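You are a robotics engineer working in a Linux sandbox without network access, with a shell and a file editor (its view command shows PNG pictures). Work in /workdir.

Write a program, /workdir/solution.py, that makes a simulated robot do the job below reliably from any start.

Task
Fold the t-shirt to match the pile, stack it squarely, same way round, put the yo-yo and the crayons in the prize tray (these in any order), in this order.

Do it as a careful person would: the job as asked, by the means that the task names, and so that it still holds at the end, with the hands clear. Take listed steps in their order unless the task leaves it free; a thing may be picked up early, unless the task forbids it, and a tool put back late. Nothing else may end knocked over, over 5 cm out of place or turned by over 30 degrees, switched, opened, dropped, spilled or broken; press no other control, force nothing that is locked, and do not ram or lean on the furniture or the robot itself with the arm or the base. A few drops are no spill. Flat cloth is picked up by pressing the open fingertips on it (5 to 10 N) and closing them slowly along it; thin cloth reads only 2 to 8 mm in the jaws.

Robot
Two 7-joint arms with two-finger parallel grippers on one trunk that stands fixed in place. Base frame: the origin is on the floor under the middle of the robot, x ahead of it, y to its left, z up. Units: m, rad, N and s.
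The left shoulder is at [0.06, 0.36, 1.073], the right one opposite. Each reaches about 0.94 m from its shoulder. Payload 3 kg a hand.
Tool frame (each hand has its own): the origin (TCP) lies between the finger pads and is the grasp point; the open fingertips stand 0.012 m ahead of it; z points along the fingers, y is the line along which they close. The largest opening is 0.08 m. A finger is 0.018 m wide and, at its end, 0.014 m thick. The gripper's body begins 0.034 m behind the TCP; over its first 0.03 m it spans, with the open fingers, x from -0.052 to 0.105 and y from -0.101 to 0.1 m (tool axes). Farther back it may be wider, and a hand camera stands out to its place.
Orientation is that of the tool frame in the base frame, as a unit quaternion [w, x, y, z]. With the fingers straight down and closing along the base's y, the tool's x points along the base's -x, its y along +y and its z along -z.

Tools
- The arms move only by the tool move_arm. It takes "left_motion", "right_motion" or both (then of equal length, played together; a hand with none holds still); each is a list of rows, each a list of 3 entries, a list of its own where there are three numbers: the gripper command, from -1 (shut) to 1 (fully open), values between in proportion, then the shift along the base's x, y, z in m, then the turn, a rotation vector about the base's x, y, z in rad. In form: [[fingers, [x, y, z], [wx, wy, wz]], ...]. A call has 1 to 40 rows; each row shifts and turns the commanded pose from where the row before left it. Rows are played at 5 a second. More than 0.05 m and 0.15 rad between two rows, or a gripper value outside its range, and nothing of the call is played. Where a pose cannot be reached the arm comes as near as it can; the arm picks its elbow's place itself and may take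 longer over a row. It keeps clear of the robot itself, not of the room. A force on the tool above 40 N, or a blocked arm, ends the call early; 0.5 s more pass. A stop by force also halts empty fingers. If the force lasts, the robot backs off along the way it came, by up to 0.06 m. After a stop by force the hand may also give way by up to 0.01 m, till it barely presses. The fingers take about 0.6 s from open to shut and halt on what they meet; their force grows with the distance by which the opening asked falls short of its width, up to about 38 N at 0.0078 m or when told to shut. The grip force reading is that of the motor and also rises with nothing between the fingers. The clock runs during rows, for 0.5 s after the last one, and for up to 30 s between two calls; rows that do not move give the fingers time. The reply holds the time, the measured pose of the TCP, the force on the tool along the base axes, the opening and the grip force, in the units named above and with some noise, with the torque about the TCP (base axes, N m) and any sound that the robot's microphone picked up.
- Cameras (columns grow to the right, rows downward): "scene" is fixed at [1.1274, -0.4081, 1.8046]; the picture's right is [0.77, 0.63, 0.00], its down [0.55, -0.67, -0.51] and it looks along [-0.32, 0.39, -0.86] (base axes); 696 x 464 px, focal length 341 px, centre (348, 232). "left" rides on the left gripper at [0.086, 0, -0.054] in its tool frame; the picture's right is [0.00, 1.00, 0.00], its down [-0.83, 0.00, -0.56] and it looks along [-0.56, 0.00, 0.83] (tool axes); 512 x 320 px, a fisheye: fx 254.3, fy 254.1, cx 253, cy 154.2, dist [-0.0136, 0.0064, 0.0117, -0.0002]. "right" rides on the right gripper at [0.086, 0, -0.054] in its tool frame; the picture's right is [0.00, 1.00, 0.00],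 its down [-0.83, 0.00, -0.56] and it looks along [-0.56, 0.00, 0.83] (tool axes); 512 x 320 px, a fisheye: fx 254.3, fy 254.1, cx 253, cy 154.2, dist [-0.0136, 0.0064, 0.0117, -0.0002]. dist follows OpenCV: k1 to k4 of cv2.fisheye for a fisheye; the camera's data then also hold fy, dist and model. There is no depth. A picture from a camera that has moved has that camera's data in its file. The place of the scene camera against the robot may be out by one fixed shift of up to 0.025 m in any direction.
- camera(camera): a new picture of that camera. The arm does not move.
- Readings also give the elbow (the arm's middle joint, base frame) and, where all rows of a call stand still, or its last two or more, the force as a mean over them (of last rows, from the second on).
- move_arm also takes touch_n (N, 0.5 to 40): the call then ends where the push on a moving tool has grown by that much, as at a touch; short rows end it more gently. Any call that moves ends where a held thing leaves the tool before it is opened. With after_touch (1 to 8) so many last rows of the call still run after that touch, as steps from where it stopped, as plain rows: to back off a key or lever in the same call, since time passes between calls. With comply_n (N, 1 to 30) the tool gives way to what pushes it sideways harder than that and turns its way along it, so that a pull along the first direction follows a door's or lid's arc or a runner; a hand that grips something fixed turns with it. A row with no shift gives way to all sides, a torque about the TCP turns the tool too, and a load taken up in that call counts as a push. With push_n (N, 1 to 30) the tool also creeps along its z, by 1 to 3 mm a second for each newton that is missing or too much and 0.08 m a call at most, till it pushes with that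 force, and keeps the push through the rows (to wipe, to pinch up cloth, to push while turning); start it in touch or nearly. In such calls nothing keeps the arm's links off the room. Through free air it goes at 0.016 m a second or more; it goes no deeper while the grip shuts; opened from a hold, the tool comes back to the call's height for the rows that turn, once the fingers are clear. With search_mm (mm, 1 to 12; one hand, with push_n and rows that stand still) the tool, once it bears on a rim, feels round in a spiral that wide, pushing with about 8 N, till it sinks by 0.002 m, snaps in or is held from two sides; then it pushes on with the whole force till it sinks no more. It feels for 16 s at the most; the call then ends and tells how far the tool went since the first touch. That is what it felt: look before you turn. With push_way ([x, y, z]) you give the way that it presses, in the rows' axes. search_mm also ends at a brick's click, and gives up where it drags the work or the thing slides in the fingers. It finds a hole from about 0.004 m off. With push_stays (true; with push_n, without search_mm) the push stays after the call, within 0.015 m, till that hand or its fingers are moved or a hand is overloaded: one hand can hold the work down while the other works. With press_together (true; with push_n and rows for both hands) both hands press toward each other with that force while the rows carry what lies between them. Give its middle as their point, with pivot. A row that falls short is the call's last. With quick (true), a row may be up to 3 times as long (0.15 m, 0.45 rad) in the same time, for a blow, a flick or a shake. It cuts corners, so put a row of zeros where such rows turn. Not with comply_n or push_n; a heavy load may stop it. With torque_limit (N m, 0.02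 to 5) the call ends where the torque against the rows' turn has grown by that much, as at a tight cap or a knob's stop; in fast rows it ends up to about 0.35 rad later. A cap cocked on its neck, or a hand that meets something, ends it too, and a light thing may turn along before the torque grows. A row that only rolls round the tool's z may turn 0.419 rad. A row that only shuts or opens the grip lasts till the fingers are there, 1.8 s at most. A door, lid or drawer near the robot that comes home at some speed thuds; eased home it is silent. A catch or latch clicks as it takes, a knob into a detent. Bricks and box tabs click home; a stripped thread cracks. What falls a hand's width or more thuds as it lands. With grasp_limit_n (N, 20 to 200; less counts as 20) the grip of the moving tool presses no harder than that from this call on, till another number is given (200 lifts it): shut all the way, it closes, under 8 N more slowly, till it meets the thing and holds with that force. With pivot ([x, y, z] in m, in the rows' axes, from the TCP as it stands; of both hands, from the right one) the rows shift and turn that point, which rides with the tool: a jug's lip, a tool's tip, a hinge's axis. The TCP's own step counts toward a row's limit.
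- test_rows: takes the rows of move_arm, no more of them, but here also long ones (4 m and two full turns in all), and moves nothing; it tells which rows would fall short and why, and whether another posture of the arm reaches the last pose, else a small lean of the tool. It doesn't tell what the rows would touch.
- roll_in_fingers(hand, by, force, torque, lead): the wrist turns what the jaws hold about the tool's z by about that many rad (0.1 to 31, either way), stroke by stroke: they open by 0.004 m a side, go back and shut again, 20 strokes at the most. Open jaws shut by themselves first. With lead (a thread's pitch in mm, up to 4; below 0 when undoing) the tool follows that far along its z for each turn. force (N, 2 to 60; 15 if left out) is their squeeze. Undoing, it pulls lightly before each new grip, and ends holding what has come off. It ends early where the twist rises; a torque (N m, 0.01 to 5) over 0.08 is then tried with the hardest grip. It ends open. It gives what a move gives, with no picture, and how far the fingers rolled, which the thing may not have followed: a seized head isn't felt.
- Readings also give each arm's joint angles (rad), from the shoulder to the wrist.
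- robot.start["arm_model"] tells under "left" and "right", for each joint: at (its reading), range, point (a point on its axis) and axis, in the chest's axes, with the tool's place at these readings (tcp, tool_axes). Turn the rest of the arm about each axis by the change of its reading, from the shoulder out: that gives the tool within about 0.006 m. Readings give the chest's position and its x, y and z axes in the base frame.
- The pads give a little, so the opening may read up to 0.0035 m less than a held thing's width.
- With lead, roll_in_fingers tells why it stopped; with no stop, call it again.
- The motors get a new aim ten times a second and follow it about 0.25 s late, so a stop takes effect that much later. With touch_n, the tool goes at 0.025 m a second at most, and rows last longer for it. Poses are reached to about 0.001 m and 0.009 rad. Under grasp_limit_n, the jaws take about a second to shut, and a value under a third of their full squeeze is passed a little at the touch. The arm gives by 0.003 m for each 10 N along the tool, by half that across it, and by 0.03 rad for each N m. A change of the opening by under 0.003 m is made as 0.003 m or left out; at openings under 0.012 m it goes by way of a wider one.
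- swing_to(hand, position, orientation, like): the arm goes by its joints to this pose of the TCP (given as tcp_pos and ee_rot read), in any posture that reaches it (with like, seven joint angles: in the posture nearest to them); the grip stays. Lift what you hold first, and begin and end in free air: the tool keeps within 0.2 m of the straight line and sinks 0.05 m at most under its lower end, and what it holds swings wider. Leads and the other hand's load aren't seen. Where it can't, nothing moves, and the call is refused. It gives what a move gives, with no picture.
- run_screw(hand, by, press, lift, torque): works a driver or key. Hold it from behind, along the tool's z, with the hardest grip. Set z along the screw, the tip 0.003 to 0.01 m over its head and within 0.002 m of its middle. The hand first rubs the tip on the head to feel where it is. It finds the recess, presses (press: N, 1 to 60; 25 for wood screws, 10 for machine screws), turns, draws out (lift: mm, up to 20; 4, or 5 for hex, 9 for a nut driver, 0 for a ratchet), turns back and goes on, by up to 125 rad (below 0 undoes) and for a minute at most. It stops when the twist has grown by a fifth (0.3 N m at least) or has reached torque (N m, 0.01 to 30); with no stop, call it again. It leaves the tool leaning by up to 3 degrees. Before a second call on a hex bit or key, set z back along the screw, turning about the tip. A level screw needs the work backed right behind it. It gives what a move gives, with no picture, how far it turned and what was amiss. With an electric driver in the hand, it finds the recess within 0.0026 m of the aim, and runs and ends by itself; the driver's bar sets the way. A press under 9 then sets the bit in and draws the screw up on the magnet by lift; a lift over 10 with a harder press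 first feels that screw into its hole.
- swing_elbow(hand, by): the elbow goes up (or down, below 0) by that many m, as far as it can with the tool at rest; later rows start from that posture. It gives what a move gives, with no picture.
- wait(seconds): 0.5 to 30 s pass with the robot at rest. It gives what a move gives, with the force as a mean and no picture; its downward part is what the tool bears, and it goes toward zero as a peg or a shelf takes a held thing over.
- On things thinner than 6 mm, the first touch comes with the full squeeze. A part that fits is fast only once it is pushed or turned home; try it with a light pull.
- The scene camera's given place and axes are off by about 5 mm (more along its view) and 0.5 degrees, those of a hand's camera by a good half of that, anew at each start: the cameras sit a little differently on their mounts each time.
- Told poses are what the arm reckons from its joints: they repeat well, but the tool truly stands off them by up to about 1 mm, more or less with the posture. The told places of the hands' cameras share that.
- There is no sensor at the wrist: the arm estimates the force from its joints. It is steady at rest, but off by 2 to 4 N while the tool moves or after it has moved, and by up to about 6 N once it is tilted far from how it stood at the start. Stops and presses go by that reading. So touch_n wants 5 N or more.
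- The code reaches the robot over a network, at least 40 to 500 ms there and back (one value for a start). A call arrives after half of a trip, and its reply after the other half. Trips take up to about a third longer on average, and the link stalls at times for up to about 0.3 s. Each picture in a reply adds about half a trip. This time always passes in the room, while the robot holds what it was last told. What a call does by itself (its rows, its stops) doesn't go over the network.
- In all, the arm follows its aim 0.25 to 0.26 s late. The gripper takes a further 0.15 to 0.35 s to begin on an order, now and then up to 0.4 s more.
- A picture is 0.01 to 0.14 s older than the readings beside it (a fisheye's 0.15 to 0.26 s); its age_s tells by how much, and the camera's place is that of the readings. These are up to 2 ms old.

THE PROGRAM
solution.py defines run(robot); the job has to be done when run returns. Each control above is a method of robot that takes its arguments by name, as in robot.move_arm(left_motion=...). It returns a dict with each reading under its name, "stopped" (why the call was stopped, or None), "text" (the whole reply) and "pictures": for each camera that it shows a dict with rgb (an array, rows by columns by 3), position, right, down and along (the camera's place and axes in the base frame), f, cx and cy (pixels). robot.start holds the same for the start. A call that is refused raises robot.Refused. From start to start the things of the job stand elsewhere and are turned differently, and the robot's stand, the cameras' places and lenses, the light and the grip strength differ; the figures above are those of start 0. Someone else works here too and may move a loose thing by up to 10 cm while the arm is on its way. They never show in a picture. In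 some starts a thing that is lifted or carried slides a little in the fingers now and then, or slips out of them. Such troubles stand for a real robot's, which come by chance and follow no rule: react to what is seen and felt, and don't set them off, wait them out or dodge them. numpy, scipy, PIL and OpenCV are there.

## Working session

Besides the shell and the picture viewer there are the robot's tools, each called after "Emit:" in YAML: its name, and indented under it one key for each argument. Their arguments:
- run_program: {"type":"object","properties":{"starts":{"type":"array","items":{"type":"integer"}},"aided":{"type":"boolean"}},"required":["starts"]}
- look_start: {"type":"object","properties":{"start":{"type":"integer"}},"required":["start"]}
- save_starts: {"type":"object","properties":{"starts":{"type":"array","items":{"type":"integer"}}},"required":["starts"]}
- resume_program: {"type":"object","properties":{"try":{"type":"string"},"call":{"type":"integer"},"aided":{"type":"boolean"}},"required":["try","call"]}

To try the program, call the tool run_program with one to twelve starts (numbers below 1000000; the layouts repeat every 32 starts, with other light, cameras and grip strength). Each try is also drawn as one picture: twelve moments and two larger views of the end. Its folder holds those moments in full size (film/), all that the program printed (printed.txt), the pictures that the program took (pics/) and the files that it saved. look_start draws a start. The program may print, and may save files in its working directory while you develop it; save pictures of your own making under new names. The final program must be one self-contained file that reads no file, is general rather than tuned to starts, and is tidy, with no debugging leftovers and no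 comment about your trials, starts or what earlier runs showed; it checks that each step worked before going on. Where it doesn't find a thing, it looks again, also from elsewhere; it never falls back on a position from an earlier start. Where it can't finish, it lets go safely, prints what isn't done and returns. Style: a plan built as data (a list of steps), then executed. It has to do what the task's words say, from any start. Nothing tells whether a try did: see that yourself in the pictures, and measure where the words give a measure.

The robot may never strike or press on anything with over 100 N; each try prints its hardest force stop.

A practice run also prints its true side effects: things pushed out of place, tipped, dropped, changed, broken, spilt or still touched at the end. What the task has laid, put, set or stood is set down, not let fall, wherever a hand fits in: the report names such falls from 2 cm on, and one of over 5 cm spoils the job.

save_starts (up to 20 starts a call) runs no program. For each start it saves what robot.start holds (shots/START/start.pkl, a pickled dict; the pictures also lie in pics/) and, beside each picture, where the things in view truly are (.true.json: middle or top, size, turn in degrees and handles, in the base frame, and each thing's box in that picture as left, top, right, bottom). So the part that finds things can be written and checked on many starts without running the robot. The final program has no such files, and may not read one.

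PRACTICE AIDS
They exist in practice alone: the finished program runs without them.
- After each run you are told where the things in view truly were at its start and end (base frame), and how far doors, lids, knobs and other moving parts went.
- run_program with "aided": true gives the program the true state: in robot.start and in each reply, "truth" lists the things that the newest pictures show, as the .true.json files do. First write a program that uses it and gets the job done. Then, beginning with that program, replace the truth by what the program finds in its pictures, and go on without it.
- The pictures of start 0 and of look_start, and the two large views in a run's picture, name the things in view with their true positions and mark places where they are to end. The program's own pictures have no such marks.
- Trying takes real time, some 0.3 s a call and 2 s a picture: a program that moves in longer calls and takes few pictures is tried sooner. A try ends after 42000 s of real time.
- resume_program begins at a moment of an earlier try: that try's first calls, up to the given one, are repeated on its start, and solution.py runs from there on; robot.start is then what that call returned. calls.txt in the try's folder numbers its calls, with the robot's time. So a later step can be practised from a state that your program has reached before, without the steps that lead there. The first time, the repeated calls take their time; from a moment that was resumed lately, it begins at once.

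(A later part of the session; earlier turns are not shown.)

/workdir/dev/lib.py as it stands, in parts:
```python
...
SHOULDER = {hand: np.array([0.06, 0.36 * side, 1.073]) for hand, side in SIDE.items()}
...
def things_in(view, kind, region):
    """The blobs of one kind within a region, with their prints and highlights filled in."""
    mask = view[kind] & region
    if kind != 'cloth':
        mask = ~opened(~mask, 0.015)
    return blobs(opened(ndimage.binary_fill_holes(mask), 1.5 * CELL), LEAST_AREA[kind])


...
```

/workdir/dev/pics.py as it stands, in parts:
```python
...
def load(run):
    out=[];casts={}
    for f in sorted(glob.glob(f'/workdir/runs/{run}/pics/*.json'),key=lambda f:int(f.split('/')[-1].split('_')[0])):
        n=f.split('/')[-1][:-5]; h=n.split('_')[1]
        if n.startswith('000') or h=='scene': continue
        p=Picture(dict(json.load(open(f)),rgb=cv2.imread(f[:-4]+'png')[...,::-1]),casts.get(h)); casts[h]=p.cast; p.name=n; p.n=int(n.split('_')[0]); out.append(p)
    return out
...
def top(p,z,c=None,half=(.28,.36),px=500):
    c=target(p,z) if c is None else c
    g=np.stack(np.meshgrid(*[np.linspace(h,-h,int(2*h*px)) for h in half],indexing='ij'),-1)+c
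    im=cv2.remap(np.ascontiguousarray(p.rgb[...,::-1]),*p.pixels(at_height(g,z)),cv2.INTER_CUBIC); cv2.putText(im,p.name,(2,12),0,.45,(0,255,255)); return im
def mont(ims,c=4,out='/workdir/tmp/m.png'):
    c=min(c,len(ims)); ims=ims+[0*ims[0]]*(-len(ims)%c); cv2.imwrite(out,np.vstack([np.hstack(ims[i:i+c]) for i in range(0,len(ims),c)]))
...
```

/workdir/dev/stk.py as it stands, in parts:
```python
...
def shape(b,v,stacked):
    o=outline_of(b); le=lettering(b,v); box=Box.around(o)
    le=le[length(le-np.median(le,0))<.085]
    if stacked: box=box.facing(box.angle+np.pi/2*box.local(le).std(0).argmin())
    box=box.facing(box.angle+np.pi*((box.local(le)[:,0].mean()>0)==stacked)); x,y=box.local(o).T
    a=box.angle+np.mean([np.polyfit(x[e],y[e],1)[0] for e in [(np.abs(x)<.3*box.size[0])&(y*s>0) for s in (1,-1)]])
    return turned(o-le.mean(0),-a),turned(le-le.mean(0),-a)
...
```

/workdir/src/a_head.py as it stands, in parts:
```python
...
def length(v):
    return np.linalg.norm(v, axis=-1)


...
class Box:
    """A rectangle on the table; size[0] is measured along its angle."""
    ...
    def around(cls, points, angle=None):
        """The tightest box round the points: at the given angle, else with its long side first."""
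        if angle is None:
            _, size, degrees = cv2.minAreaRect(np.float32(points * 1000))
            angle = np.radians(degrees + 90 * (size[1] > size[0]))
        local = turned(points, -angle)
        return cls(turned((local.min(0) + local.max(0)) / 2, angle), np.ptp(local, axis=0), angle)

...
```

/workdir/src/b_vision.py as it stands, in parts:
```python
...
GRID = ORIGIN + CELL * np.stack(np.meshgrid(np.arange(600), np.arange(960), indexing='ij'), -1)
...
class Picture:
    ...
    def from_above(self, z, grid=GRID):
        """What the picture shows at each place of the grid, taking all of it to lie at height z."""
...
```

```bash
cd /workdir && cat src/h_toys.py
```

```text
# ---------------------------------------------------------------- the toys

TOY_FORCE, TOY_GRIP = 20, 0.018
# A toy is set down on the tray's floor, or let go just over it where the rim is in the way of a far-leaning hand.
TRAY_FLOORS = (0.004, 0.012, 0.02)
# A toy in a corner of the tray has its middle this far from the edges.
NOOK = 0.042
CARRY_HEIGHT = 0.042
LIFTED = np.array([0, 0, CARRY_HEIGHT, 0, 0, 0])


def is_round(toy):
    return toy.size[0] < 1.3 * toy.size[1]


def rim_of(toy):
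    """Points round a toy, from its middle."""
    if is_round(toy):
        return way(np.arange(8) * np.pi / 4) * toy.size[1] / 2
    return along_edges(toy.corners(), 0.02) - toy.centre


def lies_within(tray, toy):
    return tray.outside(toy.centre + rim_of(toy)).max() < 0.004


def strain(hand, position, lean):
    """The cost of reaching beyond what is easy; it is over 1 for what is out of reach."""
    return 4 * overstretch(hand, position, lean) + 10 * (overstretch(hand, position, lean, UTMOST_STRETCH) > 0)


class Job(Stacker):
    def locate(self, name, picture):
        """Updates a thing's place from a picture that shows the whole of it."""
        view = picture.from_above(self.table.z + 0.7 * HEIGHT[name])
        found = [blob for blob in things_in(view, name, self.table.from_edge > -0.02)[:1] if wholly_seen(blob, view)]
        if found:
            self.table.things[name] = Box.around(GRID[found[0]])
            log('   found', name, self.table.things[name]); draw(self, picture, None, along_edges(self.table.things[name].corners(), 0.008), 0.7 * HEIGHT[name], self.table.things[name].centre, (150, 120))  #dbg
        return bool(found)

    def find(self, name):
        last, extent = self.table.things[name].centre, self.table.extent
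        sweep = [(extent.place(extent.size * share), 0.55) for share in product((0.1, -0.2), (0.25, 0, -0.25))]
        for target, height in [(last, 0.32), (last + [0.05, 0], 0.55), *sweep]:
            if self.locate(name, self.look(target, height)):
                if length(self.table.things[name].centre - target) > 0.04 or height > 0.4:
                    self.locate(name, self.look(self.table.things[name].centre, 0.32))
                return self.table.things[name]
        raise Trouble(f'the {name} is not in sight')

    def grasps(self, name, hand):
        """The best ways to take the toy across its width, one for each tilt of the hand: (cost, tilt, pose).

        A hand that leans far out may also take it short of its middle."""
        toy, found = self.table.things[name], []
        closings = way(np.arange(0, np.pi, np.pi / 12) if is_round(toy) else np.array([toy.angle + np.pi / 2]))
        yaws = np.concatenate([yaws_for(hand, toy.centre, closing) for closing in closings])
        for tilt, short in [*product(np.arange(-0.7, 0.45, 0.1), [0]),
                            *product((-0.7, -0.6, -0.45), [0.25 * toy.size[0] - 0.003])]:
            poses = [np.r_[toy.centre + short * way(yaw), self.table.z + TOY_GRIP, yaw, tilt * way(yaw)]
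                     for yaw in yaws]
            costs = [strain(hand, pose[:3], pose[4:]) + 10 * self.table.clash(pose, WIDE_OPEN, [name])
                     + 0.004 * abs(pose[3] - middle_yaw(hand, pose)) for pose in poses]
            if min(costs) < 1:
                found.append((min(costs) + 0.03 * abs(tilt) + short, tilt, poses[np.argmin(costs)]))
        return found

    def plan_carry(self, name, places, misfit, floors=(0,)):
        """The best (cost, hand, pose to take, pose to put) for moving a toy to one of the places, keeping it level.

        misfit(places, rim) rates the places, given the outline of the toy and the fingers about its middle.
        The floors are the heights at which it may be let go."""
        toy, plans = self.table.things[name], []
        for hand in SIDE:
            for (cost, tilt, take), twist in product(self.grasps(name, hand), np.arange(-2.55, 2.6, 0.15)):
                yaw = middle_yaw(hand, places.mean(0)) + twist
                put = np.r_[turned(take[:2] - toy.centre, yaw - take[3]), take[2], yaw, tilt * way(yaw)]
                fingers = Box(put[:2], np.array([0.022, toy.size[1] + 0.04]), yaw).corners()
                fits = (cost + misfit(places, np.vstack([turned(rim_of(toy), yaw - take[3]), fingers]))
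                        + 0.002 * abs(yaw - take[3]))
                fits += 10 * (np.abs(yaw - middle_yaw(hand, places)) > YAW_PLAY)
                for floor in floors:
                    shifts = at_height(places, floor)
                    costs = fits + 3 * (floor - floors[0]) + strain(hand, put[:3] + shifts, put[4:])
                    best = np.argsort(costs)[:25]
                    if costs[best[0]] < min([1] + [plan[0] for plan in plans]):
                        costs = costs[best] + 20 * self.table.clash(put, toy.size[1] + 0.008, [name], shifts[best])
                        plans.append((costs.min(), hand, take, put + np.pad(shifts[best[costs.argmin()]], (0, 3))))
        return min(plans, key=lambda plan: plan[0], default=None)

    def draw_nearer(self, name):
        """Presses lightly on a toy that cannot be taken where it lies, and slides it toward the robot."""
        arms, table, toy = self.arms, self.table, self.table.things[name]
        hand = min(SIDE, key=lambda hand: length(toy.centre - SHOULDER[hand][:2]))
        outward, middle = bearing(toy.centre - SHOULDER[hand][:2]), middle_yaw(hand, toy.centre)
        spots = toy.centre + np.vstack([[0, 0], rim_of(Box(toy.centre, toy.size - 0.03, toy.angle))])

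        def cost(pose):
            barred = table.clash(pose, 0, [name]) > 0 or abs(pose[3] - middle) > YAW_PLAY
            return (strain(hand, pose[:3], pose[4:]) + 10 * barred + length(pose[:2] - toy.centre)
                    + 0.1 * length(pose[4:] - 0.7 * way(outward)))
        top = table.z + HEIGHT[name]
        press = min((np.r_[spot, top + fingertip_drop(tilt), middle + wrap(angle + np.pi - middle), tilt * way(angle)]
                     for spot, tilt, angle in product(spots, (0.55, 0.7, 0.82), angles_about(outward, 0.6))), key=cost)

        def freedom(shift):
            on_the_way = np.outer((0.5, 1), shift)
            room = table.room(toy.centre + on_the_way[:, :2], [name]).min()
            return min(0.06, room) - 5 * table.clash(press, 0, [name], on_the_way).max()
        pull = max(at_height(-0.11 * way(angles_about(outward, 0.6)), 0), key=freedom)
        log('draw_nearer', name, hand, press, pull)  #dbg
        if cost(press) > 1:
            raise OutOfReach(f'no hand gets at the {name}')
        arms.gap[hand] = 0.015
        arms.travel({**ASIDE, hand: shifted(hand, press, [0, 0, 0.02])}, table.z + 0.14)
        if not arms.move({hand: press - [0, 0, 0.008, 0, 0, 0]}, speed=0.008, touch_n=5):
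            raise Trouble(f'the fingers did not meet the {name}')
        arms.move({hand: arms.pose(hand) + np.pad(pull, (0, 3))}, speed=0.04, push_n=5, push_way=[0, 0, -1])
        arms.move({hand: arms.pose(hand) + LIFTED}, speed=0.1)
        toy.centre = toy.centre + pull[:2]

    def draw_tray_in(self):
        """Where the hands do not reach two of the tray's corners, one hooks its near rim and draws it in a little."""
        arms, table, tray = self.arms, self.table, self.find('tray')
        hand = max(SIDE, key=lambda hand: reach_to_spare(hand, tray.centre))
        if np.sum(reach_to_spare(hand, tray.corners(NOOK), RAISED_REACH) > 0) > 1:
            return
        face = tray.facing(bearing(tray.centre - SHOULDER[hand][:2]))
        inside = at_height(face.place([0.026 - face.size[0] / 2, 0]), table.z + HEIGHT['tray'])
        middle = middle_yaw(hand, inside)
        yaw = middle + np.clip(wrap(face.angle + np.pi - middle), -YAW_PLAY, YAW_PLAY)
        hook = pose_at(hand, inside, yaw, limits=UTMOST_STRETCH)
        path = [hook, hook - np.pad(0.036 * way(face.angle), (0, 4))]
        log('draw_tray_in', hook, strain(hand, hook[:3], hook[4:]), [table.clash(pose, PINCH_GAP, ['tray']) for pose in path])  #dbg
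        if strain(hand, inside, hook[4:]) < 1 and not any(table.clash(pose, PINCH_GAP, ['tray']) for pose in path):
            arms.gap[hand] = PINCH_GAP
            arms.travel({**ASIDE, hand: hook + LIFTED}, table.z + 0.14)
            arms.move({hand: path}, speed=0.02, touch_n=10)
            arms.move({hand: arms.pose(hand) + LIFTED}, speed=0.05)

    def way_between(self, name, hand, take, put):
        """Poses low over the table, by way of a point that keeps hand and toy off other things."""
        vias = np.vstack([(take + put)[:2] / 2, GRID[::16, ::16][self.table.from_edge[::16, ::16] > 0.03]])
        costs, poses = 0.01 * (length(vias - take[:2]) + length(vias - put[:2])), []
        for share in np.linspace(0, 1, 13):
            pose = take + share * (put - take) + LIFTED
            pose[4:] = turned(take[4:], pose[3] - take[3])
            shifts = at_height((vias - vias[0]) * (1 - abs(2 * share - 1)), 0)
            places = pose[:3] + shifts
            costs += (self.table.clash(pose, WIDE_OPEN, [name], shifts - [0, 0, 0.01])
                      + 3 * overstretch(hand, places, pose[4:]))
            for cloth in ['pile'] if self.on_pile else ['pile', 'shirt']:
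                costs += np.maximum(0.055 - self.table.things[cloth].outside(places[:, :2]), 0)
            poses.append(pose + np.pad(shifts, ((0, 0), (0, 3))))
        return np.array(poses)[:, costs.argmin()]

    def check_grip(self, name, hand):
        if (abs(self.arms.width(hand) - self.table.things[name].size[1]) > 0.015
                or 'left the tool' in self.arms.reading['text']):
            raise Trouble(f'the {name} is not in the jaws')

    def set_down(self, name, hand, put):
        """Lowers the hand. Where it meets something, it tries again a little nearer to the tray's middle."""
        arms, tray = self.arms, self.table.things['tray']
        inward = -np.sign(tray.local(put[:2]))
        low_enough = max(put[2] + 0.0065, self.table.z + TOY_GRIP + 0.016 * is_round(self.table.things[name]))
        for nudge in np.array([[0, 0], [0.007, 0.007], [0.007, -0.007]]):
            spot = put + np.pad(turned(nudge * inward, tray.angle), (0, 4))
            if nudge.any():
                arms.move({hand: [arms.pose(hand) + LIFTED / 4, spot + LIFTED]}, speed=0.05)
            arms.move({hand: spot - [0, 0, 0.001, 0, 0, 0]}, speed=0.012, touch_n=7)
            if arms.pose(hand)[2] < low_enough:
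                return True
            self.check_grip(name, hand)
        return False

    def carry(self, name, hand, take, put):
        arms, toy = self.arms, self.table.things[name]
        log('carry', name, hand, take, put)  #dbg
        arms.gap[hand] = WIDE_OPEN
        arms.travel({**ASIDE, hand: shifted(hand, take, -0.06 * tool_axes(take)[:, 2])}, self.table.z + 0.14)
        arms.move({hand: take}, speed=0.02, touch_n=10)
        view = arms.picture(hand).from_above(take[2])
        between = view['seen'] & (length(GRID - toy.centre) < 0.02)
        log('   between', between.sum(), view['table'][between].sum())  #dbg
        if length((arms.pose(hand) - take)[:3]) > 0.006 or (view['table'] & between).sum() > 0.6 * between.sum():
            raise Trouble(f'the {name} is not between the fingers')
        arms.jaws([hand], 0, grasp_limit_n=TOY_FORCE)
        self.check_grip(name, hand)
        arms.move({hand: self.way_between(name, hand, take, put)}, speed=0.15, ease=2)
        self.check_grip(name, hand)
        if not self.set_down(name, hand, put):
            arms.move({hand: self.way_between(name, hand, put, take)}, speed=0.15, ease=2)
            raise Trouble(f'something is in the way of the {name}')
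        arms.jaws([hand], arms.width(hand) + 0.01)
        arms.move({hand: arms.pose(hand) + 1.5 * LIFTED}, speed=0.1)
        turn = put[3] - take[3]
        self.table.things[name] = Box(put[:2] + turned(toy.centre - take[:2], turn), toy.size, toy.angle + turn)

    def put_in_tray(self, name):
        """The first toy has to leave room for the second. Where no hand reaches both a toy and the tray, the toy is
        passed on by way of the table."""
        others, shifted_in_tray = [self.table.things[other] for other in TOYS if other != name], False
        for _ in range(6):
            tray, toy = self.find('tray'), self.find(name)
            nearest = max(SIDE, key=lambda hand: reach_to_spare(hand, tray.centre))
            nooks, is_first = tray.corners(NOOK), any(tray.outside(other.centre) > 0 for other in others)
            remote = 4 * np.maximum(0.03 - reach_to_spare(nearest, nooks), 0)

            def room_left(outlines):
                return length(outlines[..., None, :] - nooks).min(-2)

            def in_tray(spots, rim):
                outline = spots[:, None] + rim
                margins = [tray.size[i] / 2 - 0.005 - np.abs(tray.local(outline)[..., i]).max(1) for i in (0, 1)]
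                margins = np.array(margins + [other.outside(outline).min(1) for other in others])
                tight = 10 * np.maximum(0.003 - margins, 0) + np.maximum(0.011 - margins, 0)
                hogging = np.interp(room_left(outline), (0, 0.047, 0.06), (0.24, 0.006, 0)) + remote - remote.min()
                return tight.sum(0) + is_first * hogging.min(-1)

            def on_table(spots, rim):
                spare = np.minimum(self.table.room(spots, [name]), reach_to_spare(nearest, spots, UPRIGHT_REACH))
                return 3 * np.maximum(0.13 - spare, 0) + 0.02 * length(spots - tray.centre)
            inside = tray.outside(toy.centre) < -0.012
            leaves_room = not is_first or room_left(toy.centre + rim_of(toy)).max() > 0.036
            if inside and (shifted_in_tray or leaves_room and lies_within(tray, toy)):
                return
            plan = self.plan_carry(name, GRID[::2, ::2][tray.outside(GRID[::2, ::2]) < -0.02], in_tray, TRAY_FLOORS)
            hard_to_take = (reach_to_spare(nearest, toy.centre, UPRIGHT_REACH) < 0.08
                            or self.table.room(toy.centre, [name]) < 0.08)
            if hard_to_take and not inside and (not plan or plan[0] > 0.08):
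                plan = self.plan_carry(name, GRID[::8, ::8][self.table.from_edge[::8, ::8] > 0.1], on_table)
            log('plan', plan)  #dbg
            shifted_in_tray = inside
            if inside and (not plan or plan[0] > 0.25):
                return
            if plan:
                self.carry(name, *plan[1:])
            elif hard_to_take:
                self.draw_nearer(name)
            else:
                raise OutOfReach('the tray is out of reach')
        raise Trouble(f'the {name} is not in the tray')

    def check_tray(self):
        tray = self.find('tray')
        for name in TOYS:
            if not lies_within(tray, self.find(name)):
                raise Trouble(f'the {name} is not in the tray')

    def back_off(self):
        """Sets down what the hands hold and takes them away."""
        arms = self.arms
        for hand in SIDE:
            if not arms.gap[hand] and arms.width(hand) > 0.025:
                arms.touch_down(hand, arms.pose(hand)[2] - self.table.z - 0.015)
        holding = [hand for hand in SIDE if not arms.gap[hand] and arms.pose(hand)[2] > self.table.z + 0.1]
        if holding:
            arms.move({hand: shifted(hand, arms.pose(hand), [0, 0, self.table.z + 0.09 - arms.pose(hand)[2]])
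                       for hand in holding}, speed=0.12)
        if shut := [hand for hand in SIDE if not arms.gap[hand]]:
            self.let_go(shut)

    def clear_work_area(self):
        """Moves aside any toy that lies where the shirt is to be spread."""
        _, neck, angle = self.lay_site(('right', 'left'), self.fold_line(-1), self.table.things['pile'].centre, TOYS)
        area, heap = Box.around(neck + turned(PATTERN, angle), angle), self.table.things['shirt']
        lane = Box.around(np.vstack([self.home.corners(), (self.berth or self.home).corners()]))
        places = GRID[::8, ::8][self.table.from_edge[::8, ::8] > 0.05]
        places = places[np.minimum(heap.outside(places), lane.outside(places)) > 0.08]
        for name in 3 * TOYS:
            if area.outside(self.table.things[name].corners()).min() < 0.04:
                toy = self.find(name)

                def misfit(spots, rim):
                    outline = spots[:, None] + rim
                    return (np.maximum(0.12 - area.outside(outline).min(1), 0) + 0.03 * length(spots - toy.centre)
                            + 3 * np.maximum(0.035 - self.table.room(outline, [name]).min(1), 0))
                plan = self.plan_carry(name, places, misfit)
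                log('park', name, area, plan)  #dbg
                if plan and area.outside(plan[3][:2]) > area.outside(toy.centre) + 0.02:
                    self.carry(name, *plan[1:])

    def withdraw(self):
        self.arms.travel(ASIDE, self.table.z + 0.2 if self.table else LOOKOUT['left'][2])
```

```bash
cd /workdir && cat dev/second.py; echo -----; cat dev/tr_b.py; echo -----; cat dev/tr_c.py; echo ----; cat dev/stk.py; echo ----; cat /tmp/f.py; echo ---; cat dev/pics.py
```

```text
"""collects (flat, half-folded, strip) picture triples from all runs"""
import sys,re,pickle
sys.path.insert(0,'/workdir/dev')
from strips import *
from multiprocessing import Pool
def one(d):
    run=d.split('/')[-1]; P=load(run); out=[]
    if os.path.exists(d+'/log.txt'):
        m=re.search(r'table z (\S+)',open(d+'/log.txt').read())
        if not m: return []
        z=float(m[1])
    else: z=Z[run]
    S=[]
    for p in P[4:]:
        c=target(p,z); h=p.position[2]-z
        if h<.4: continue
        try:
            v=p.from_above(z+.004); bl=things_in(v,'cloth',length(GRID-c)<.42); b=min(bl,key=lambda b:length(GRID[b].mean(0)-c)); box=Box.around(GRID[b])
        except ValueError: continue
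        S.append((p,box,h,b.sum()*CELL**2))
    for i in range(len(S)-2):
        if S[i][1].size[1]>.33 and .44<S[i+1][1].size[0]<.52 and S[i+1][1].size[1]<.33 and S[i+1][3]>.7*S[i+1][1].size.prod():
            j=i+1
            while j+1<len(S) and S[j+1][0].n-S[j][0].n<7: j+=1
            if j+1<len(S): out.append((run,z,S[i][0].n,S[j][0].n,S[j+1][0].n))
    return out
Z={'043_start%d'%s:z-.004 for s,z in zip(range(245,257),(.752,.743,.742,.735,.737,.748,.743,.736,.739,.74,.749,.746))}
if __name__=='__main__':
    cv2.setNumThreads(1)
    D=[d for b in sys.argv[1:] for d in sorted(glob.glob(f'/workdir/runs/{b}_start*'))]
    with Pool(2) as p: R=sum(p.map(one,D),[])
    pickle.dump(R,open('/workdir/tmp/triples.pkl','wb')); print(len(R))
-----
import sys,pickle,re
sys.path.insert(0,'/workdir/dev')
from strips import *
R=pickle.load(open('tmp/triples.pkl','rb')); out=[]
for run,z,a,b,c in R:
    P={p.n:p for p in load(run)}; n=(a,b,c)
    s1=shirt_of(P[a],z); s2=shirt_of(P[b],z,(s1.neck,s1.angle)); s3=shirt_of(P[c],z,(s1.neck,s1.angle))
    if not len(s3.letters) or Box.around(s3.outline).size[1]>.27: print('skip',run,n); continue
    logged=None
    if os.path.exists(f'runs/{run}/log.txt'):
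        t=open(f'runs/{run}/log.txt').read(); F=re.findall(r'^fold_under (\S+) (\S+) (\S+) \[(.*)\]',t,re.M)
        if n[0]<135 and len(F)>1: logged=[np.array(f[3].split(),float).reshape(2,2) for f in F[:2]]
    for s in (s1,s2,s3): s.blob=np.packbits(s.blob)
    out.append((run,z,n,s1,s2,s3,logged))
pickle.dump(out,open('tmp/triples3.pkl','wb'))
-----
import sys,pickle,re
sys.path.insert(0,'/workdir/dev')
from strips import *
R=pickle.load(open('tmp/triples3.pkl','rb')); hw=.0985; D=[]
def collar(s,ang):
    """middle between the collar's tips, by a local fit"""
    pr=s.letters.mean(0); o=turned(s.outline-pr,-ang); o=o[o[:,0]>.1]; pat=PATTERN[PATTERN[:,0]>-.0125]; T=cKDTree(np.vstack([o+(np.roll(o,-1,0)-o)*k*(length(np.roll(o,-1,0)-o)<.01)[:,None] for k in (0,.33,.66)]))
    G=np.array(list(product(np.arange(.13,.185,.002),np.arange(-.03,.031,.001)))); c=np.minimum(T.query(G[:,None]+pat)[0],.006).mean(1); g=G[c.argmin()]
    return pr+turned(g,ang),c.min()
for run,z,n,s1,s2,s3,logged in R:
    for s in (s1,s2,s3): s.blob=np.unpackbits(s.blob).reshape(GRID.shape[:2])>0
    first=max((1,-1),key=lambda side:s1.flatness(SLEEVE*[1,side],.1))
    def places(shirt,side,narrower=0):
        line=np.array([shoulder_point(side*hw),[HEM[0]+INSET,side*hw]]); line[:,1]-=side*narrower
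        outline=turned(shirt.outline-shirt.neck,-shirt.angle); hem=outline[outline[:,0]<HEM[0]+.04]
        g=np.clip(HEM[1]-(side*hem[:,1]).max(),0,.03); at=hem[length(hem-[HEM[0]-.02,line[1,1]-side*g/2]).argmin()]+[INSET,0]
        P=np.array([shirt.inside(shirt.spot(line[0])),shirt.inside(shirt.place(at))]); return P,shirt.place(line),g
    x,y=turned(s2.outline-s2.neck,-s2.angle).T; exc=np.max(first*y[np.abs(x-WAIST)<.02],initial=0)-hw
    P1,G1,g1=places(s1,first); P2,G2,g2=places(s2,-first,np.clip(exc/2,-.008,.008))
    if logged: P1,P2=s1.place(logged[0]),s2.place(logged[1])
    box=Box.around(s3.outline).facing(s1.angle); x,y=box.local(s3.outline).T
    sides=[(np.abs(x+.01)<.3*box.size[0])&(y*k>0) for k in (1,-1)]; a3=box.angle+np.mean([np.polyfit(x[e],y[e],1)[0] for e in sides])
    d=dict(run=run,n=n,first=first,g2=g2,a3=first*wrap(a3-s1.angle),a2=first*wrap(s2.angle-s1.angle))
    for k,s,ang in ((1,s1,s1.angle),(2,s2,s1.angle),(3,s3,a3)):
        pr=s.letters.mean(0); L=lambda q:turned(q-pr,-ang)*[1,first]; c,cq=collar(s,ang); o=L(s.outline)
        d['c%d'%k]=L(c); d['cq%d'%k]=cq; d['pr%d'%k]=turned(pr-s1.letters.mean(0),-s1.angle)*[1,first]; d['o%d'%k]=o; d['l%d'%k]=L(s.letters)
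        d['A%d'%k],d['B%d'%k]=[np.array([(sg*o[np.abs(o[:,0]-q)<.012,1]).max(initial=0) for q in (-.28,-.18,-.08,.02,.10)]) for sg in (1,-1)]
        if k==1: d['P1'],d['G1']=L(P1),L(G1)
        if k==2: d['P2'],d['G2']=L(P2),L(G2)
    D.append(d); m=lambda v:np.round(1e3*np.array(v)).astype(int)
    print(run[:3],run[9:].rjust(3),'%3d %2d'%(n[0],first),'col',m([d['c%d'%k][1] for k in (1,2,3)]),'pr',m([d['pr2'][1],d['pr3'][1]]),'P1',m(d['P1'][:,1]),'A2',m(d['A2']),'P2',m(-d['P2'][:,1]),'G2',m(-d['G2'][:,1]),'B2',m(d['B2'][[0,2,4]]),'B3',m(d['B3']),'a3 %.2f'%d['a3'])
pickle.dump(D,open('tmp/D.pkl','wb'))
----
"""per side: strip half widths, roll, stacked half widths (all from the print)"""
import sys,re,pickle
sys.path.insert(0,'/workdir/dev')
from pics import *
from second import Z
from multiprocessing import Pool
def blob(p,z):
    v=p.from_above(z); c=target(p,z); bl=things_in(v,'cloth',length(GRID-c)<.35)
    b=min(bl,key=lambda b:length(GRID[b].mean(0)-c),default=None)
    return (b,v) if b is not None and length(GRID[b].mean(0)-c)<.1 else (None,v)
def shape(b,v,stacked):
    o=outline_of(b); le=lettering(b,v); box=Box.around(o)
    le=le[length(le-np.median(le,0))<.085]
    if stacked: box=box.facing(box.angle+np.pi/2*box.local(le).std(0).argmin())
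    box=box.facing(box.angle+np.pi*((box.local(le)[:,0].mean()>0)==stacked)); x,y=box.local(o).T
    a=box.angle+np.mean([np.polyfit(x[e],y[e],1)[0] for e in [(np.abs(x)<.3*box.size[0])&(y*s>0) for s in (1,-1)]])
    return turned(o-le.mean(0),-a),turned(le-le.mean(0),-a)
def one(d):
    run=d.split('/')[-1]; t=open(d+'/log.txt').read() if os.path.exists(d+'/log.txt') else None
    if t and 'table z' not in t: return []
    z=float(re.search(r'table z (\S+)',t)[1]) if t else Z[run]
    P=load(run); B=[blob(p,z+.02)[0] for p in P]; L=[Box.around(GRID[b]).size[0] if b is not None else 0 for b in B]
    for i in range(11,len(P)-1):
        if .42<L[i]<.53 and .2<L[i+1]<.33 and .2<L[i-1] and P[i+1].n-P[i].n>8 and P[i].n-P[i-1].n<6:
            s=shape(*blob(P[i],z+.004),False); f=shape(*blob(P[i+1],z+.0585),True); roll=None; w=None
            if t:
                m=re.search(r'pinch .*? l \[(.*?)\].*? r \[(.*?)\].*\n.*lift_and_l.*? l \[(.*?)\].*? w(\S+).*? r \[(.*?)\].*? w(\S+)',t[t.index('STEP fold the shirt in half'):])
                if not m: return []
                l0,r0,l,r=(np.array(m[k].split(),float) for k in (1,2,3,5)); u=unit((r-l)[:2]); u0=unit((r0-l0)[:2])
                roll=(l[4:]@u-l0[4:]@u0,r0[4:]@u0-r[4:]@u); w=(float(m[4]),float(m[6]),length((r-l)[:2]),length((r0-l0)[:2]))
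            return [(run,s,f,roll,w,P[i].n,P[i+1].n,z)]
    return []
if __name__=='__main__':
    cv2.setNumThreads(1)
    with Pool(2) as p: R=sum(p.map(one,[d for b in sys.argv[1:] for d in sorted(glob.glob(f'/workdir/runs/{b}_start*'))]),[])
    pickle.dump(R,open('/workdir/tmp/stk.pkl','wb')); print(len(R))
----
import pickle,numpy as np
np.set_printoptions(precision=2,suppress=True,linewidth=200)
R=pickle.load(open('tmp/stk.pkl','rb')); rows=[]
for run,(so,sl),(fo,fl),roll,w,a,b,z in R:
    if roll is None: roll=[np.interp(np.ptp(so[:,1])-.208,(-.007,.01),(.19,.27))]*2
    H=lambda o,k,Q:np.array([1e3*(k*o[np.abs(o[:,0]-q)<.012,1]).max(initial=0) for q in Q])
    S=[H(so,k,(-.28,-.08,.02,.09)) for k in (1,-1)]; F=[H(fo,k,(-.04,.02,.09)) for k in (1,-1)]; pw=fl[:,1].std()/sl[:,1].std()
    rows.append((run,S,F,roll,pw,w))
    if __name__=='__main__': print(run[:3],run[9:].rjust(3),np.round(roll,2),'L',S[0].round().astype(int),F[0].round().astype(int),'R',S[1].round().astype(int),F[1].round().astype(int),'flare %3d'%(F[0][2]+F[1][2]-S[0][3]-S[1][3]),'print %.2f'%pw)
---
"""pics.py run z [first last] : the run's hand pictures from above -> tmp/m.png"""
import sys,glob,json
sys.path.insert(0,'/workdir/dev')
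from lib import *
def load(run):
    out=[];casts={}
    for f in sorted(glob.glob(f'/workdir/runs/{run}/pics/*.json'),key=lambda f:int(f.split('/')[-1].split('_')[0])):
        n=f.split('/')[-1][:-5]; h=n.split('_')[1]
        if n.startswith('000') or h=='scene': continue
        p=Picture(dict(json.load(open(f)),rgb=cv2.imread(f[:-4]+'png')[...,::-1]),casts.get(h)); casts[h]=p.cast; p.name=n; p.n=int(n.split('_')[0]); out.append(p)
    return out
def target(p,z):
    c=p.camera; d=unit(c['along']*np.cos(.226)-c['down']*np.sin(.226)); return (p.position+d*(z-p.position[2])/d[2])[:2]
def top(p,z,c=None,half=(.28,.36),px=500):
    c=target(p,z) if c is None else c
    g=np.stack(np.meshgrid(*[np.linspace(h,-h,int(2*h*px)) for h in half],indexing='ij'),-1)+c
    im=cv2.remap(np.ascontiguousarray(p.rgb[...,::-1]),*p.pixels(at_height(g,z)),cv2.INTER_CUBIC); cv2.putText(im,p.name,(2,12),0,.45,(0,255,255)); return im
def mont(ims,c=4,out='/workdir/tmp/m.png'):
    c=min(c,len(ims)); ims=ims+[0*ims[0]]*(-len(ims)%c); cv2.imwrite(out,np.vstack([np.hstack(ims[i:i+c]) for i in range(0,len(ims),c)]))
if __name__=='__main__':
    z=float(sys.argv[2]); a,b=map(int,sys.argv[3:5]) if len(sys.argv)>3 else (0,9999)
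    mont([top(p,z) for p in load(sys.argv[1]) if a<=p.n<=b])
```

```bash
cd /workdir && python3 /tmp/f.py
```

```text
026 200 [0.41 0.4 ] L [105 101 108 112] [155 157 155] R [ 96  96  99 103] [73 72 73] flare  13 print 0.90
026 201 [0.4  0.39] L [101  97 102 106] [109 110 111] R [ 99  92  96 104] [87 91 91] flare  -8 print 1.06
026 203 [0.4  0.39] L [109 107 106 109] [106 109 112] R [90 92 92 96] [90 92 96] flare   3 print 0.98
026 204 [0.4 0.4] L [99 90 95 98] [104 108 108] R [94 93 95 97] [88 91 91] flare   3 print 0.90
026 205 [0.4 0.4] L [111 104 106 112] [110 107 116] R [104 103 104 108] [ 95 101 104] flare   0 print 0.96
026 206 [0.41 0.39] L [100 104 100 101] [103 103 108] R [108  98 100 103] [ 95  98 101] flare   4 print 0.99
026 207 [0.4 0.4] L [ 96 100 103 107] [ 99  99 104] R [ 94  95  96 101] [ 96  97 101] flare  -3 print 1.07
026 209 [0.41 0.4 ] L [100  98 100 103] [102 104 106] R [94 96 95 97] [90 93 96] flare   1 print 1.06
026 210 [0.41 0.39] L [93 91 95 96] [ 98 102 105] R [110 102 107 117] [107 107 111] flare   3 print 1.04
026 211 [0.36 0.34] L [107 107 108 109] [116 123 125] R [86 77 79 83] [78 81 87] flare  20 print 0.98
031 213 [0.22 0.21] L [94 93 97 96] [ 92 103 106] R [101 101 104 106] [ 97 103 110] flare  14 print 0.98
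031 214 [0.23 0.22] L [102 103 106 106] [108 111 112] R [ 98  97  98 100] [ 98 101 101] flare   7 print 1.01
031 215 [0.22 0.2 ] L [114 103 106 107] [115 116 121] R [83 77 75 74] [74 80 81] flare  20 print 0.96
031 217 [0.24 0.22] L [103  87 100 107] [80 85 88] R [104 101 105 112] [ 95 102 105] flare -25 print 0.99
031 218 [0.22 0.21] L [101  97 102 106] [102 106 114] R [108 101 103 108] [105 108 114] flare  13 print 0.99
031 219 [0.23 0.2 ] L [ 94  92  96 100] [96 95 96] R [91 91 93 97] [91 90 92] flare  -9 print 0.90
031 220 [0.25 0.21] L [ 99  98 106 110] [109 114 115] R [ 96  94 105 106] [89 94 96] flare  -4 print 1.00
031 222 [0.22 0.21] L [101 101 103 105] [105 112 118] R [103 102 103 108] [101 102 110] flare  14 print 1.00
031 223 [0.24 0.21] L [ 97 102 104 105] [103 105 111] R [91 89 91 95] [89 97 99] flare  10 print 0.99
032 202 [0.22 0.1 ] L [94 90 95 99] [ 98 104 106] R [106 102 105 113] [107 109 114] flare   8 print 1.07
032 212 [0.25 0.24] L [119 102 106 108] [103 109 115] R [97 88 84 86] [83 88 93] flare  13 print 0.98
032 214 [-0.01  0.06] L [100  97 102 109] [100 109 112] R [103 100 101 104] [102 107 114] flare  12 print 0.98
032 215 [0.23 0.24] L [105 106 109 111] [117 123 129] R [ 96  92  98 102] [ 91  95 101] flare  17 print 1.04
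032 216 [0.23 0.22] L [102 101 103 110] [101 111 113] R [ 98  99 101 108] [102 108 112] flare   6 print 1.00
032 219 [0.14 0.13] L [99 94 98 99] [ 98 105 109] R [84 85 87 91] [84 89 98] flare  17 print 0.99
032 220 [0.24 0.18] L [105  95 101 106] [104 106 111] R [ 93  94  97 102] [ 93  99 102] flare   5 print 0.98
032 223 [0.17 0.15] L [105 103 105 106] [106 109 112] R [94 92 91 93] [91 96 98] flare  10 print 0.97
032 316 [0.25 0.24] L [110 100 104 105] [78 84 86] R [108  99 103 111] [ 95 101 104] flare -26 print 0.97
032 336 [0.14 0.14] L [101  99 103 109] [108 112 117] R [23 84 87 88] [85 91 95] flare  15 print 1.01
033 224 [0.23 0.24] L [101 103 104 106] [80 85 87] R [109 105 106 107] [ 95 102 104] flare -21 print 0.91
033 227 [0.21 0.2 ] L [108  96 103 108] [102 110 116] R [104  95  97  99] [ 99 105 116] flare  25 print 1.01
033 228 [0.24 0.22] L [104 102 105 108] [112 121 127] R [105 100 104 114] [ 96 107 110] flare  15 print 1.09
033 229 [0.23 0.22] L [ 98  96 103 106] [102 112 117] R [ 97  98 102 109] [ 99 108 115] flare  16 print 1.01
033 230 [0.19 0.18] L [ 98  91  97 102] [ 94 102 109] R [102 100 102 105] [100 111 117] flare  18 print 1.03
033 231 [0.17 0.16] L [ 97  99 102 102] [101 109 112] R [103  99 103 106] [104 102 107] flare  10 print 1.02
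033 233 [0.17 0.16] L [102 101 103 104] [106 114 120] R [90 91 92 96] [ 89  96 104] flare  23 print 1.00
042   0 [0.43 0.24] L [ 98  90  95 100] [100  99 108] R [110 108 112 118] [109 115 121] flare  11 print 1.01
042 234 [0.36 0.24] L [108 101 101  99] [101 106 108] R [105 100 100  99] [100 105 108] flare  18 print 1.03
042 236 [0.28 0.28] L [115  99 103 103] [80 86 88] R [116 104 105 112] [ 96 103 105] flare -21 print 1.00
042 237 [0.31 0.26] L [107  96 101 105] [104 109 112] R [107 101 102 107] [101 106 110] flare   9 print 1.01
042 238 [0.29 0.24] L [114 101 102 100] [100 110 116] R [92 82 81 81] [81 84 93] flare  28 print 0.95
042 241 [0.27 0.26] L [110 100 104 111] [105 109 111] R [107 103 104 109] [103 107 112] flare   1 print 1.00
042 242 [0.24 0.25] L [102  95  98 101] [ 98  99 101] R [103 102 102 104] [ 99 102 104] flare   0 print 0.96
042 243 [0.25 0.24] L [105  97  98  97] [100 102 107] R [108 101 103 106] [105 111 114] flare  18 print 1.01
042 244 [0.25 0.24] L [96 92 92 96] [81 86 88] R [115 104 105 113] [ 96 103 105] flare -15 print 1.00
043 245 [0.27 0.27] L [121 104 109 112] [111 123 128] R [102  96 106 101] [92 95 98] flare  12 print 1.05
043 246 [0.25 0.25] L [113 100 105 109] [106 108 106] R [96 87 88 93] [94 95 95] flare   0 print 1.04
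043 247 [0.2 0.2] L [ 98  95  99 102] [104 110 111] R [100  95  96 101] [93 95 99] flare   6 print 1.01
043 249 [0.24 0.24] L [108 110 110 110] [79 86 88] R [94 92 93 98] [ 95 103 104] flare -16 print 0.96
043 250 [0.23 0.23] L [108 103 101 101] [105 106 109] R [100  87  89  93] [88 89 93] flare   7 print 1.04
043 251 [0.23 0.23] L [102  97  98  98] [ 97 101 102] R [107 101 102 105] [100 104 107] flare   5 print 0.99
043 252 [0.21 0.21] L [108 102 101  99] [ 94 101 101] R [95 81 80 81] [88 95 95] flare  16 print 1.00
043 253 [0.19 0.19] L [90 82 83 84] [ 90  97 101] R [100 101 100  98] [ 97 104 108] flare  26 print 0.94
043 254 [0.24 0.24] L [98 88 93 92] [109 116 120] R [101  96 100 111] [86 81 82] flare  -1 print 1.33
043 255 [0.27 0.27] L [101  95  95  96] [ 98  99 100] R [115 106 107 111] [107 111 111] flare   3 print 0.98
043 256 [0.25 0.25] L [113 105 111 115] [115 121 128] R [91 92 94 98] [ 90  95 102] flare  16 print 1.05
```

```bash
cd /workdir && cat runs/043_start256/printed.txt; cat runs/043_start254/printed.txt; ls runs/043_start256/pics | grep png | tr '\n' ' ' | cut -c1-1500; cat dev/strips.py
```

```text
Trouble: the fingers did not meet the crayons
Trouble: the yo-yo is not in the tray
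Trouble: the yo-yo is not in the tray
Trouble: the yo-yo is not in the tray
Trouble: the yo-yo is not in the tray
Trouble: the yo-yo is not in the tray
Trouble: the yo-yo is not in the tray
All done.
Trouble: a move ended early (stopped in row 9 (right hand): the held thing left the tool; the commanded pose is now the measured one)
Trouble: the pile is not as it should be
Trouble: the pile is not as it should be
Trouble: a move ended early (stopped in row 5 (left hand): the held thing left the tool; the commanded pose is now the measured one)
All done.
000_left.png 000_right.png 000_scene.png 002_left.png 003_right.png 006_left.png 008_right.png 023_right.png 026_left.png 028_left.png 031_left.png 033_left.png 036_left.png 038_left.png 041_left.png 053_left.png 069_left.png 083_left.png 096_left.png 108_left.png 119_left.png 128_right.png 130_left.png 143_right.png 146_right.png 158_right.png 160_right.png 162_left.png 167_right.png 169_left.png 171_left.png 179_right.png 182_left.png 185_left.png 193_right.png 195_right.png 198_right.png 206_right.png 208_right.png 211_right.png 213_left.png 223_right.png 225_left.png 227_left.png 235_right.png 237_left.png 239_left.png 247_right.png 249_left.png 251_left.png 259_right.png 261_left.png 263_left.png 271_right.png 273_left.png 275_left.png 283_right.png 285_left.png 287_left.png 295_right.png 297_left.png 299_left.png 307_right.png 309_left.png 311_left.png 319_right.png 321_left.png 323_left.png 329_right.png 333_left.png 335_left.png 342_right.png 344_left.png 346_left.png 353_right.png 356_left.png 358_left.png 366_right.png 368_left.png 370_left.png 377_right.png 379_left.png 381_left.png 388_right.png 391_left.png 393_left.png 401_right.png 403_left.png 405_left.png 412_right.png 414_left.png 416_left.png 424_right.png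 426_left.png 428_left.png 435_right.png 437_left.png 440_left.png 447_right.png 449_left.png 451_left.png 459_right.png 461_left.png 463_left.png 470_right.png 472_left.png 474_left.png 482_right.png 484_left.png 486_left.png 493_right.png 495_left.png 49
import sys
sys.path.insert(0,'/workdir/dev')
from pics import *
def shirt_of(p,z,expected=None):
    v=p.from_above(z+.004); c=target(p,z); bl=things_in(v,'cloth',length(GRID-c)<.42); b=min(bl,key=lambda b:length(GRID[b].mean(0)-c)); return Shirt(b,v,~v['seen'],expected)
def strip(p,z,hw=.0985):
    s=shirt_of(p,z); box=Box.around(s.outline); box=box.facing(bearing(s.letters.mean(0)-box.centre)); x,y=box.local(s.outline).T
    sides=[(np.abs(x+.01)<.3*box.size[0])&(y*k>0) for k in (1,-1)]; st=Box.around(s.outline,box.angle+np.mean([np.polyfit(x[e],y[e],1)[0] for e in sides])); x,y=st.local(s.outline).T
    e=np.abs(y[np.abs(x+.02)<.18]); pr=st.local(s.letters.mean(0))[1]
    print(p.name,'size',st.size,'print %.3f'%pr,'edges %.3f %.3f'%(e.min()-hw,e.max()-hw),'L',np.array([y[np.abs(x-k)<.01].max()-pr for k in (-.22,-.1,0,.1,.19)]),'R',np.array([pr-y[np.abs(x-k)<.01].min() for k in (-.22,-.1,0,.1,.19)]),'rec',s.recognised)
if __name__=='__main__':
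    z=float(sys.argv[2]); N=list(map(int,sys.argv[3:]))
    for p in load(sys.argv[1]):
        if p.n in N: strip(p,z)
```

```bash
cd /workdir && python3 - <<'E'
import sys
sys.path.insert(0,'dev')
from pics import *
P=load('043_start256'); z=.742
sel=[p for p in P if 158<=p.n<=265]
mont([top(p,z+.01,half=(.2,.25),px=520) for p in sel],c=6)
E
```

```text
(no output)
```

View /workdir/tmp/m.png

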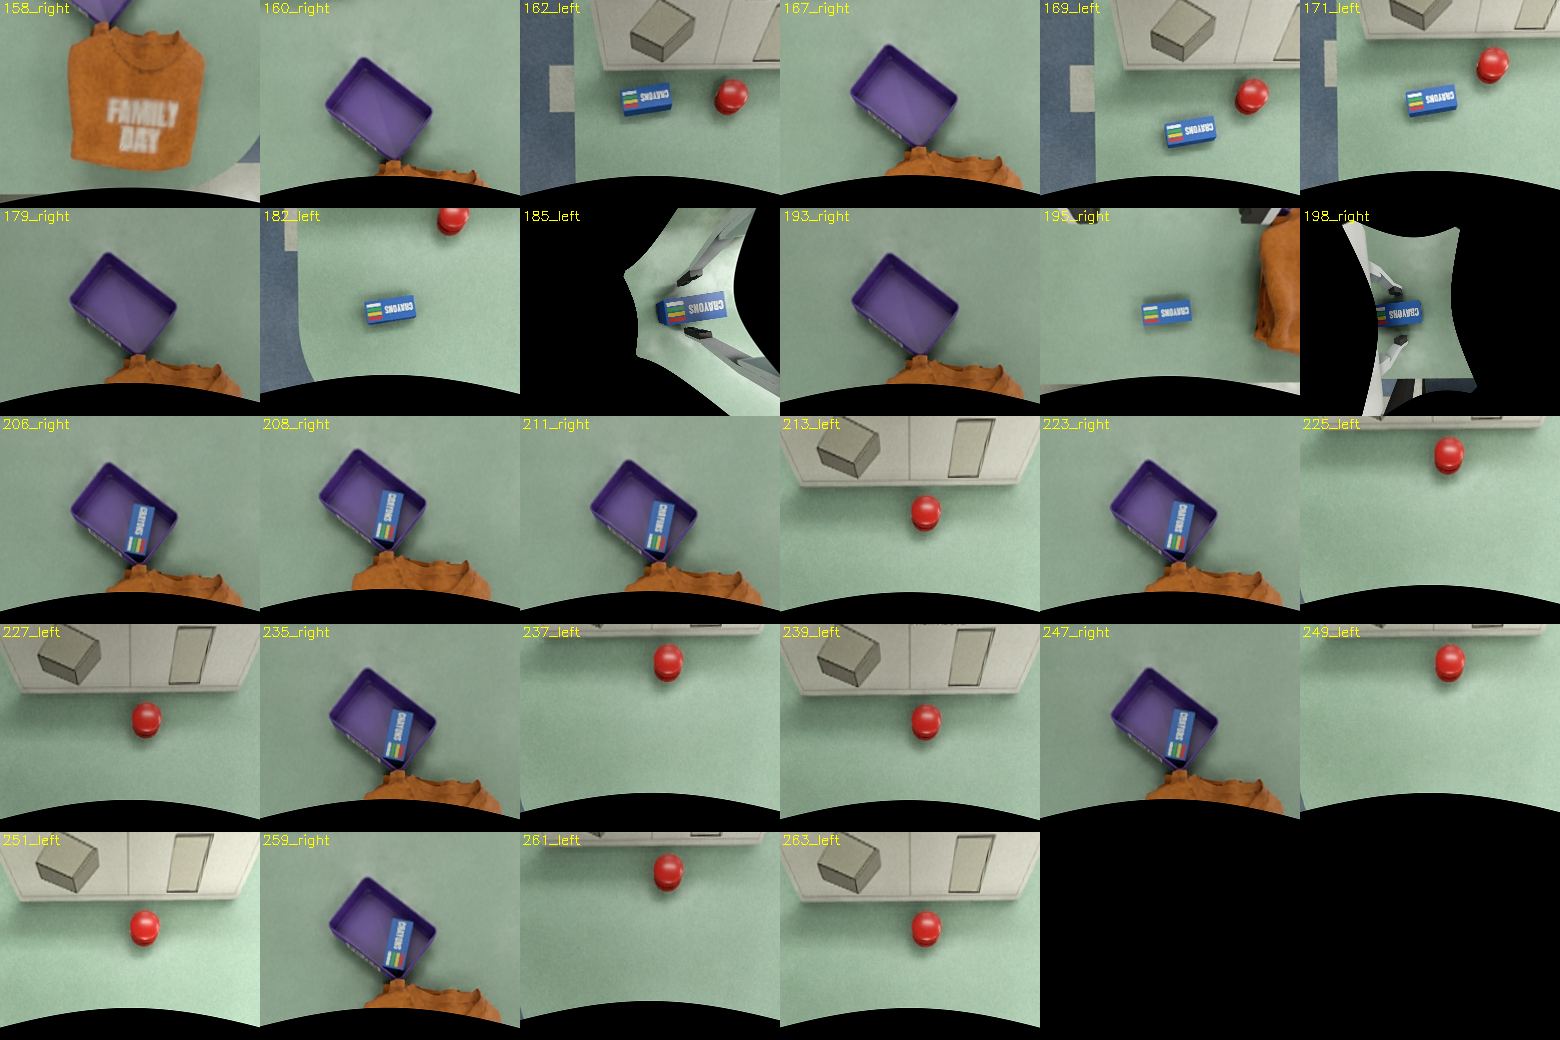

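```bash
cd /workdir && sed -n 212,236p runs/043_start256/calls.txt | cut -c1-260; python3 - <<'E'
import sys
sys.path.insert(0,'dev')
from pics import *
P=load('043_start256'); z=.742
for p in P:
    if p.n>150 and 'left' in p.name:
        v=p.from_above(z+.7*.032); b=things_in(v,'yo-yo',np.ones(GRID.shape[:2],bool))
        if b: bx=Box.around(GRID[b[0]]); print(p.n,bx.centre,bx.size,round(length(bx.centre-SHOULDER['left'][:2]),3),end=' | ')
E
```

```text
212 653.1 s move_arm
213 655.9 s swing_to
214 656.2 s camera
215 661.2 s move_arm
216 661.5 s camera
217 663.5 s move_arm
218 663.8 s camera
219 674.1 s move_arm
220 678.2 s move_arm
221 681.9 s move_arm
222 683.2 s move_arm
223 690.6 s move_arm
224 693.4 s swing_to
225 693.7 s camera
226 698.6 s move_arm
227 698.9 s camera
228 700.9 s move_arm
229 701.2 s camera
230 711.6 s move_arm
231 715.4 s move_arm
232 719.0 s move_arm
233 720.4 s move_arm
234 727.8 s move_arm
235 730.6 s swing_to
236 730.9 s camera
162 [0.948 0.224] [0.06  0.052] 0.898 | 169 [0.948 0.223] [0.065 0.05 ] 0.898 | 171 [0.948 0.223] [0.065 0.05 ] 0.898 | 213 [0.949 0.223] [0.062 0.05 ] 0.899 | 225 [0.949 0.223] [0.062 0.05 ] 0.899 | 227 [0.948 0.223] [0.06 0.05] 0.898 | 237 [0.949 0.223] [0.062 0.05 ] 0.899 | 239 [0.948 0.223] [0.06 0.05] 0.898 | 249 [0.949 0.223] [0.062 0.05 ] 0.899 | 251 [0.948 0.223] [0.06 0.05] 0.898 | 261 [0.949 0.223] [0.062 0.05 ] 0.899 | 263 [0.948 0.223] [0.06 0.05] 0.898 | 273 [0.949 0.223] [0.062 0.05 ] 0.899 | 275 [0.948 0.223] [0.06 0.05] 0.898 | 285 [0.946 0.223] [0.062 0.05 ] 0.897 | 287 [0.946 0.223] [0.062 0.05 ] 0.897 | 297 [0.948 0.223] [0.06 0.05] 0.898 | 299 [0.948 0.223] [0.06 0.05] 0.898 | 309 [0.946 0.223] [0.062 0.05 ] 0.897 | 311 [0.948 0.223] [0.06 0.05] 0.898 | 321 [0.948 0.223] [0.06 0.05] 0.898 | 323 [0.948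 0.223] [0.06 0.05] 0.898 | 333 [0.946 0.223] [0.062 0.05 ] 0.897 | 335 [0.948 0.223] [0.06 0.05] 0.898 | 344 [0.946 0.223] [0.062 0.05 ] 0.897 | 346 [0.946 0.223] [0.062 0.05 ] 0.897 | 356 [0.946 0.223] [0.062 0.05 ] 0.897 | 358 [0.946 0.223] [0.062 0.05 ] 0.897 | 368 [0.946 0.223] [0.062 0.05 ] 0.897 | 370 [0.948 0.223] [0.06 0.05] 0.898 | 379 [0.945 0.221] [0.06  0.048] 0.896 | 381 [0.946 0.223] [0.062 0.05 ] 0.897 | 391 [0.946 0.223] [0.062 0.05 ] 0.897 | 393 [0.946 0.223] [0.062 0.05 ] 0.897 | 403 [0.946 0.223] [0.062 0.05 ] 0.897 | 405 [0.946 0.223] [0.062 0.05 ] 0.897 | 414 [0.946 0.223] [0.062 0.05 ] 0.897 | 416 [0.946 0.223] [0.062 0.05 ] 0.897 | 426 [0.946 0.223] [0.062 0.05 ] 0.897 | 428 [0.946 0.223] [0.062 0.05 ] 0.897 | 437 [0.946 0.223] [0.062 0.05 ] 0.897 | 440 [0.945 0.223] [0.06 0.05] 0.896 | 449 [0.946 0.223] [0.062 0.05 ] 0.897 | 451 [0.946 0.223] [0.062 0.05 ] 0.897 | 461 [0.946 0.223] [0.062 0.05 ] 0.897 | 463 [0.945 0.223] [0.06 0.05] 0.896 | 472 [0.946 0.223] [0.062 0.05 ] 0.897 | 474 [0.946 0.223] [0.062 0.05 ] 0.897 | 484 [0.946 0.223] [0.062 0.05 ] 0.897 | 486 [0.945 0.223] [0.06 0.05] 0.896 | 495 [0.946 0.223] [0.062 0.05 ] 0.897 | 497 [0.946 0.223] [0.062 0.05 ] 0.897 | 507 [0.946 0.223] [0.062 0.05 ] 0.897 | 509 [0.945 0.223] [0.06 0.05] 0.896 | 518 [0.946 0.223] [0.062 0.05 ] 0.897 | 520 [0.945 0.223] [0.06 0.05] 0.896 | 530 [0.946 0.223] [0.062 0.05 ] 0.897 | 532 [0.945 0.223] [0.06 0.05] 0.896 | 541 [0.946 0.223] [0.062 0.05 ] 0.897 | 543 [0.948 0.223] [0.06 0.05] 0.898 | 553 [0.946 0.223] [0.062 0.05 ] 0.897 | 555 [0.945 0.223] [0.06 0.05] 0.896 | 564 [0.946 0.223] [0.062 0.05 ] 0.897 | 566 [0.948 0.223] [0.06 0.05] 0.898 | 575 [0.945 0.223] [0.06 0.05] 0.896 | 577 [0.945 0.223] [0.06 0.05] 0.896 | 587 [0.946 0.223] [0.062 0.05 ] 0.897 |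 589 [0.945 0.223] [0.06 0.05] 0.896 | 598 [0.945 0.223] [0.06 0.05] 0.896 | 600 [0.945 0.223] [0.06 0.05] 0.896 | 610 [0.944 0.223] [0.062 0.05 ] 0.894 | 612 [0.945 0.223] [0.06 0.05] 0.896 | 615 [0.945 0.225] [0.053 0.038] 0.895 | 
```

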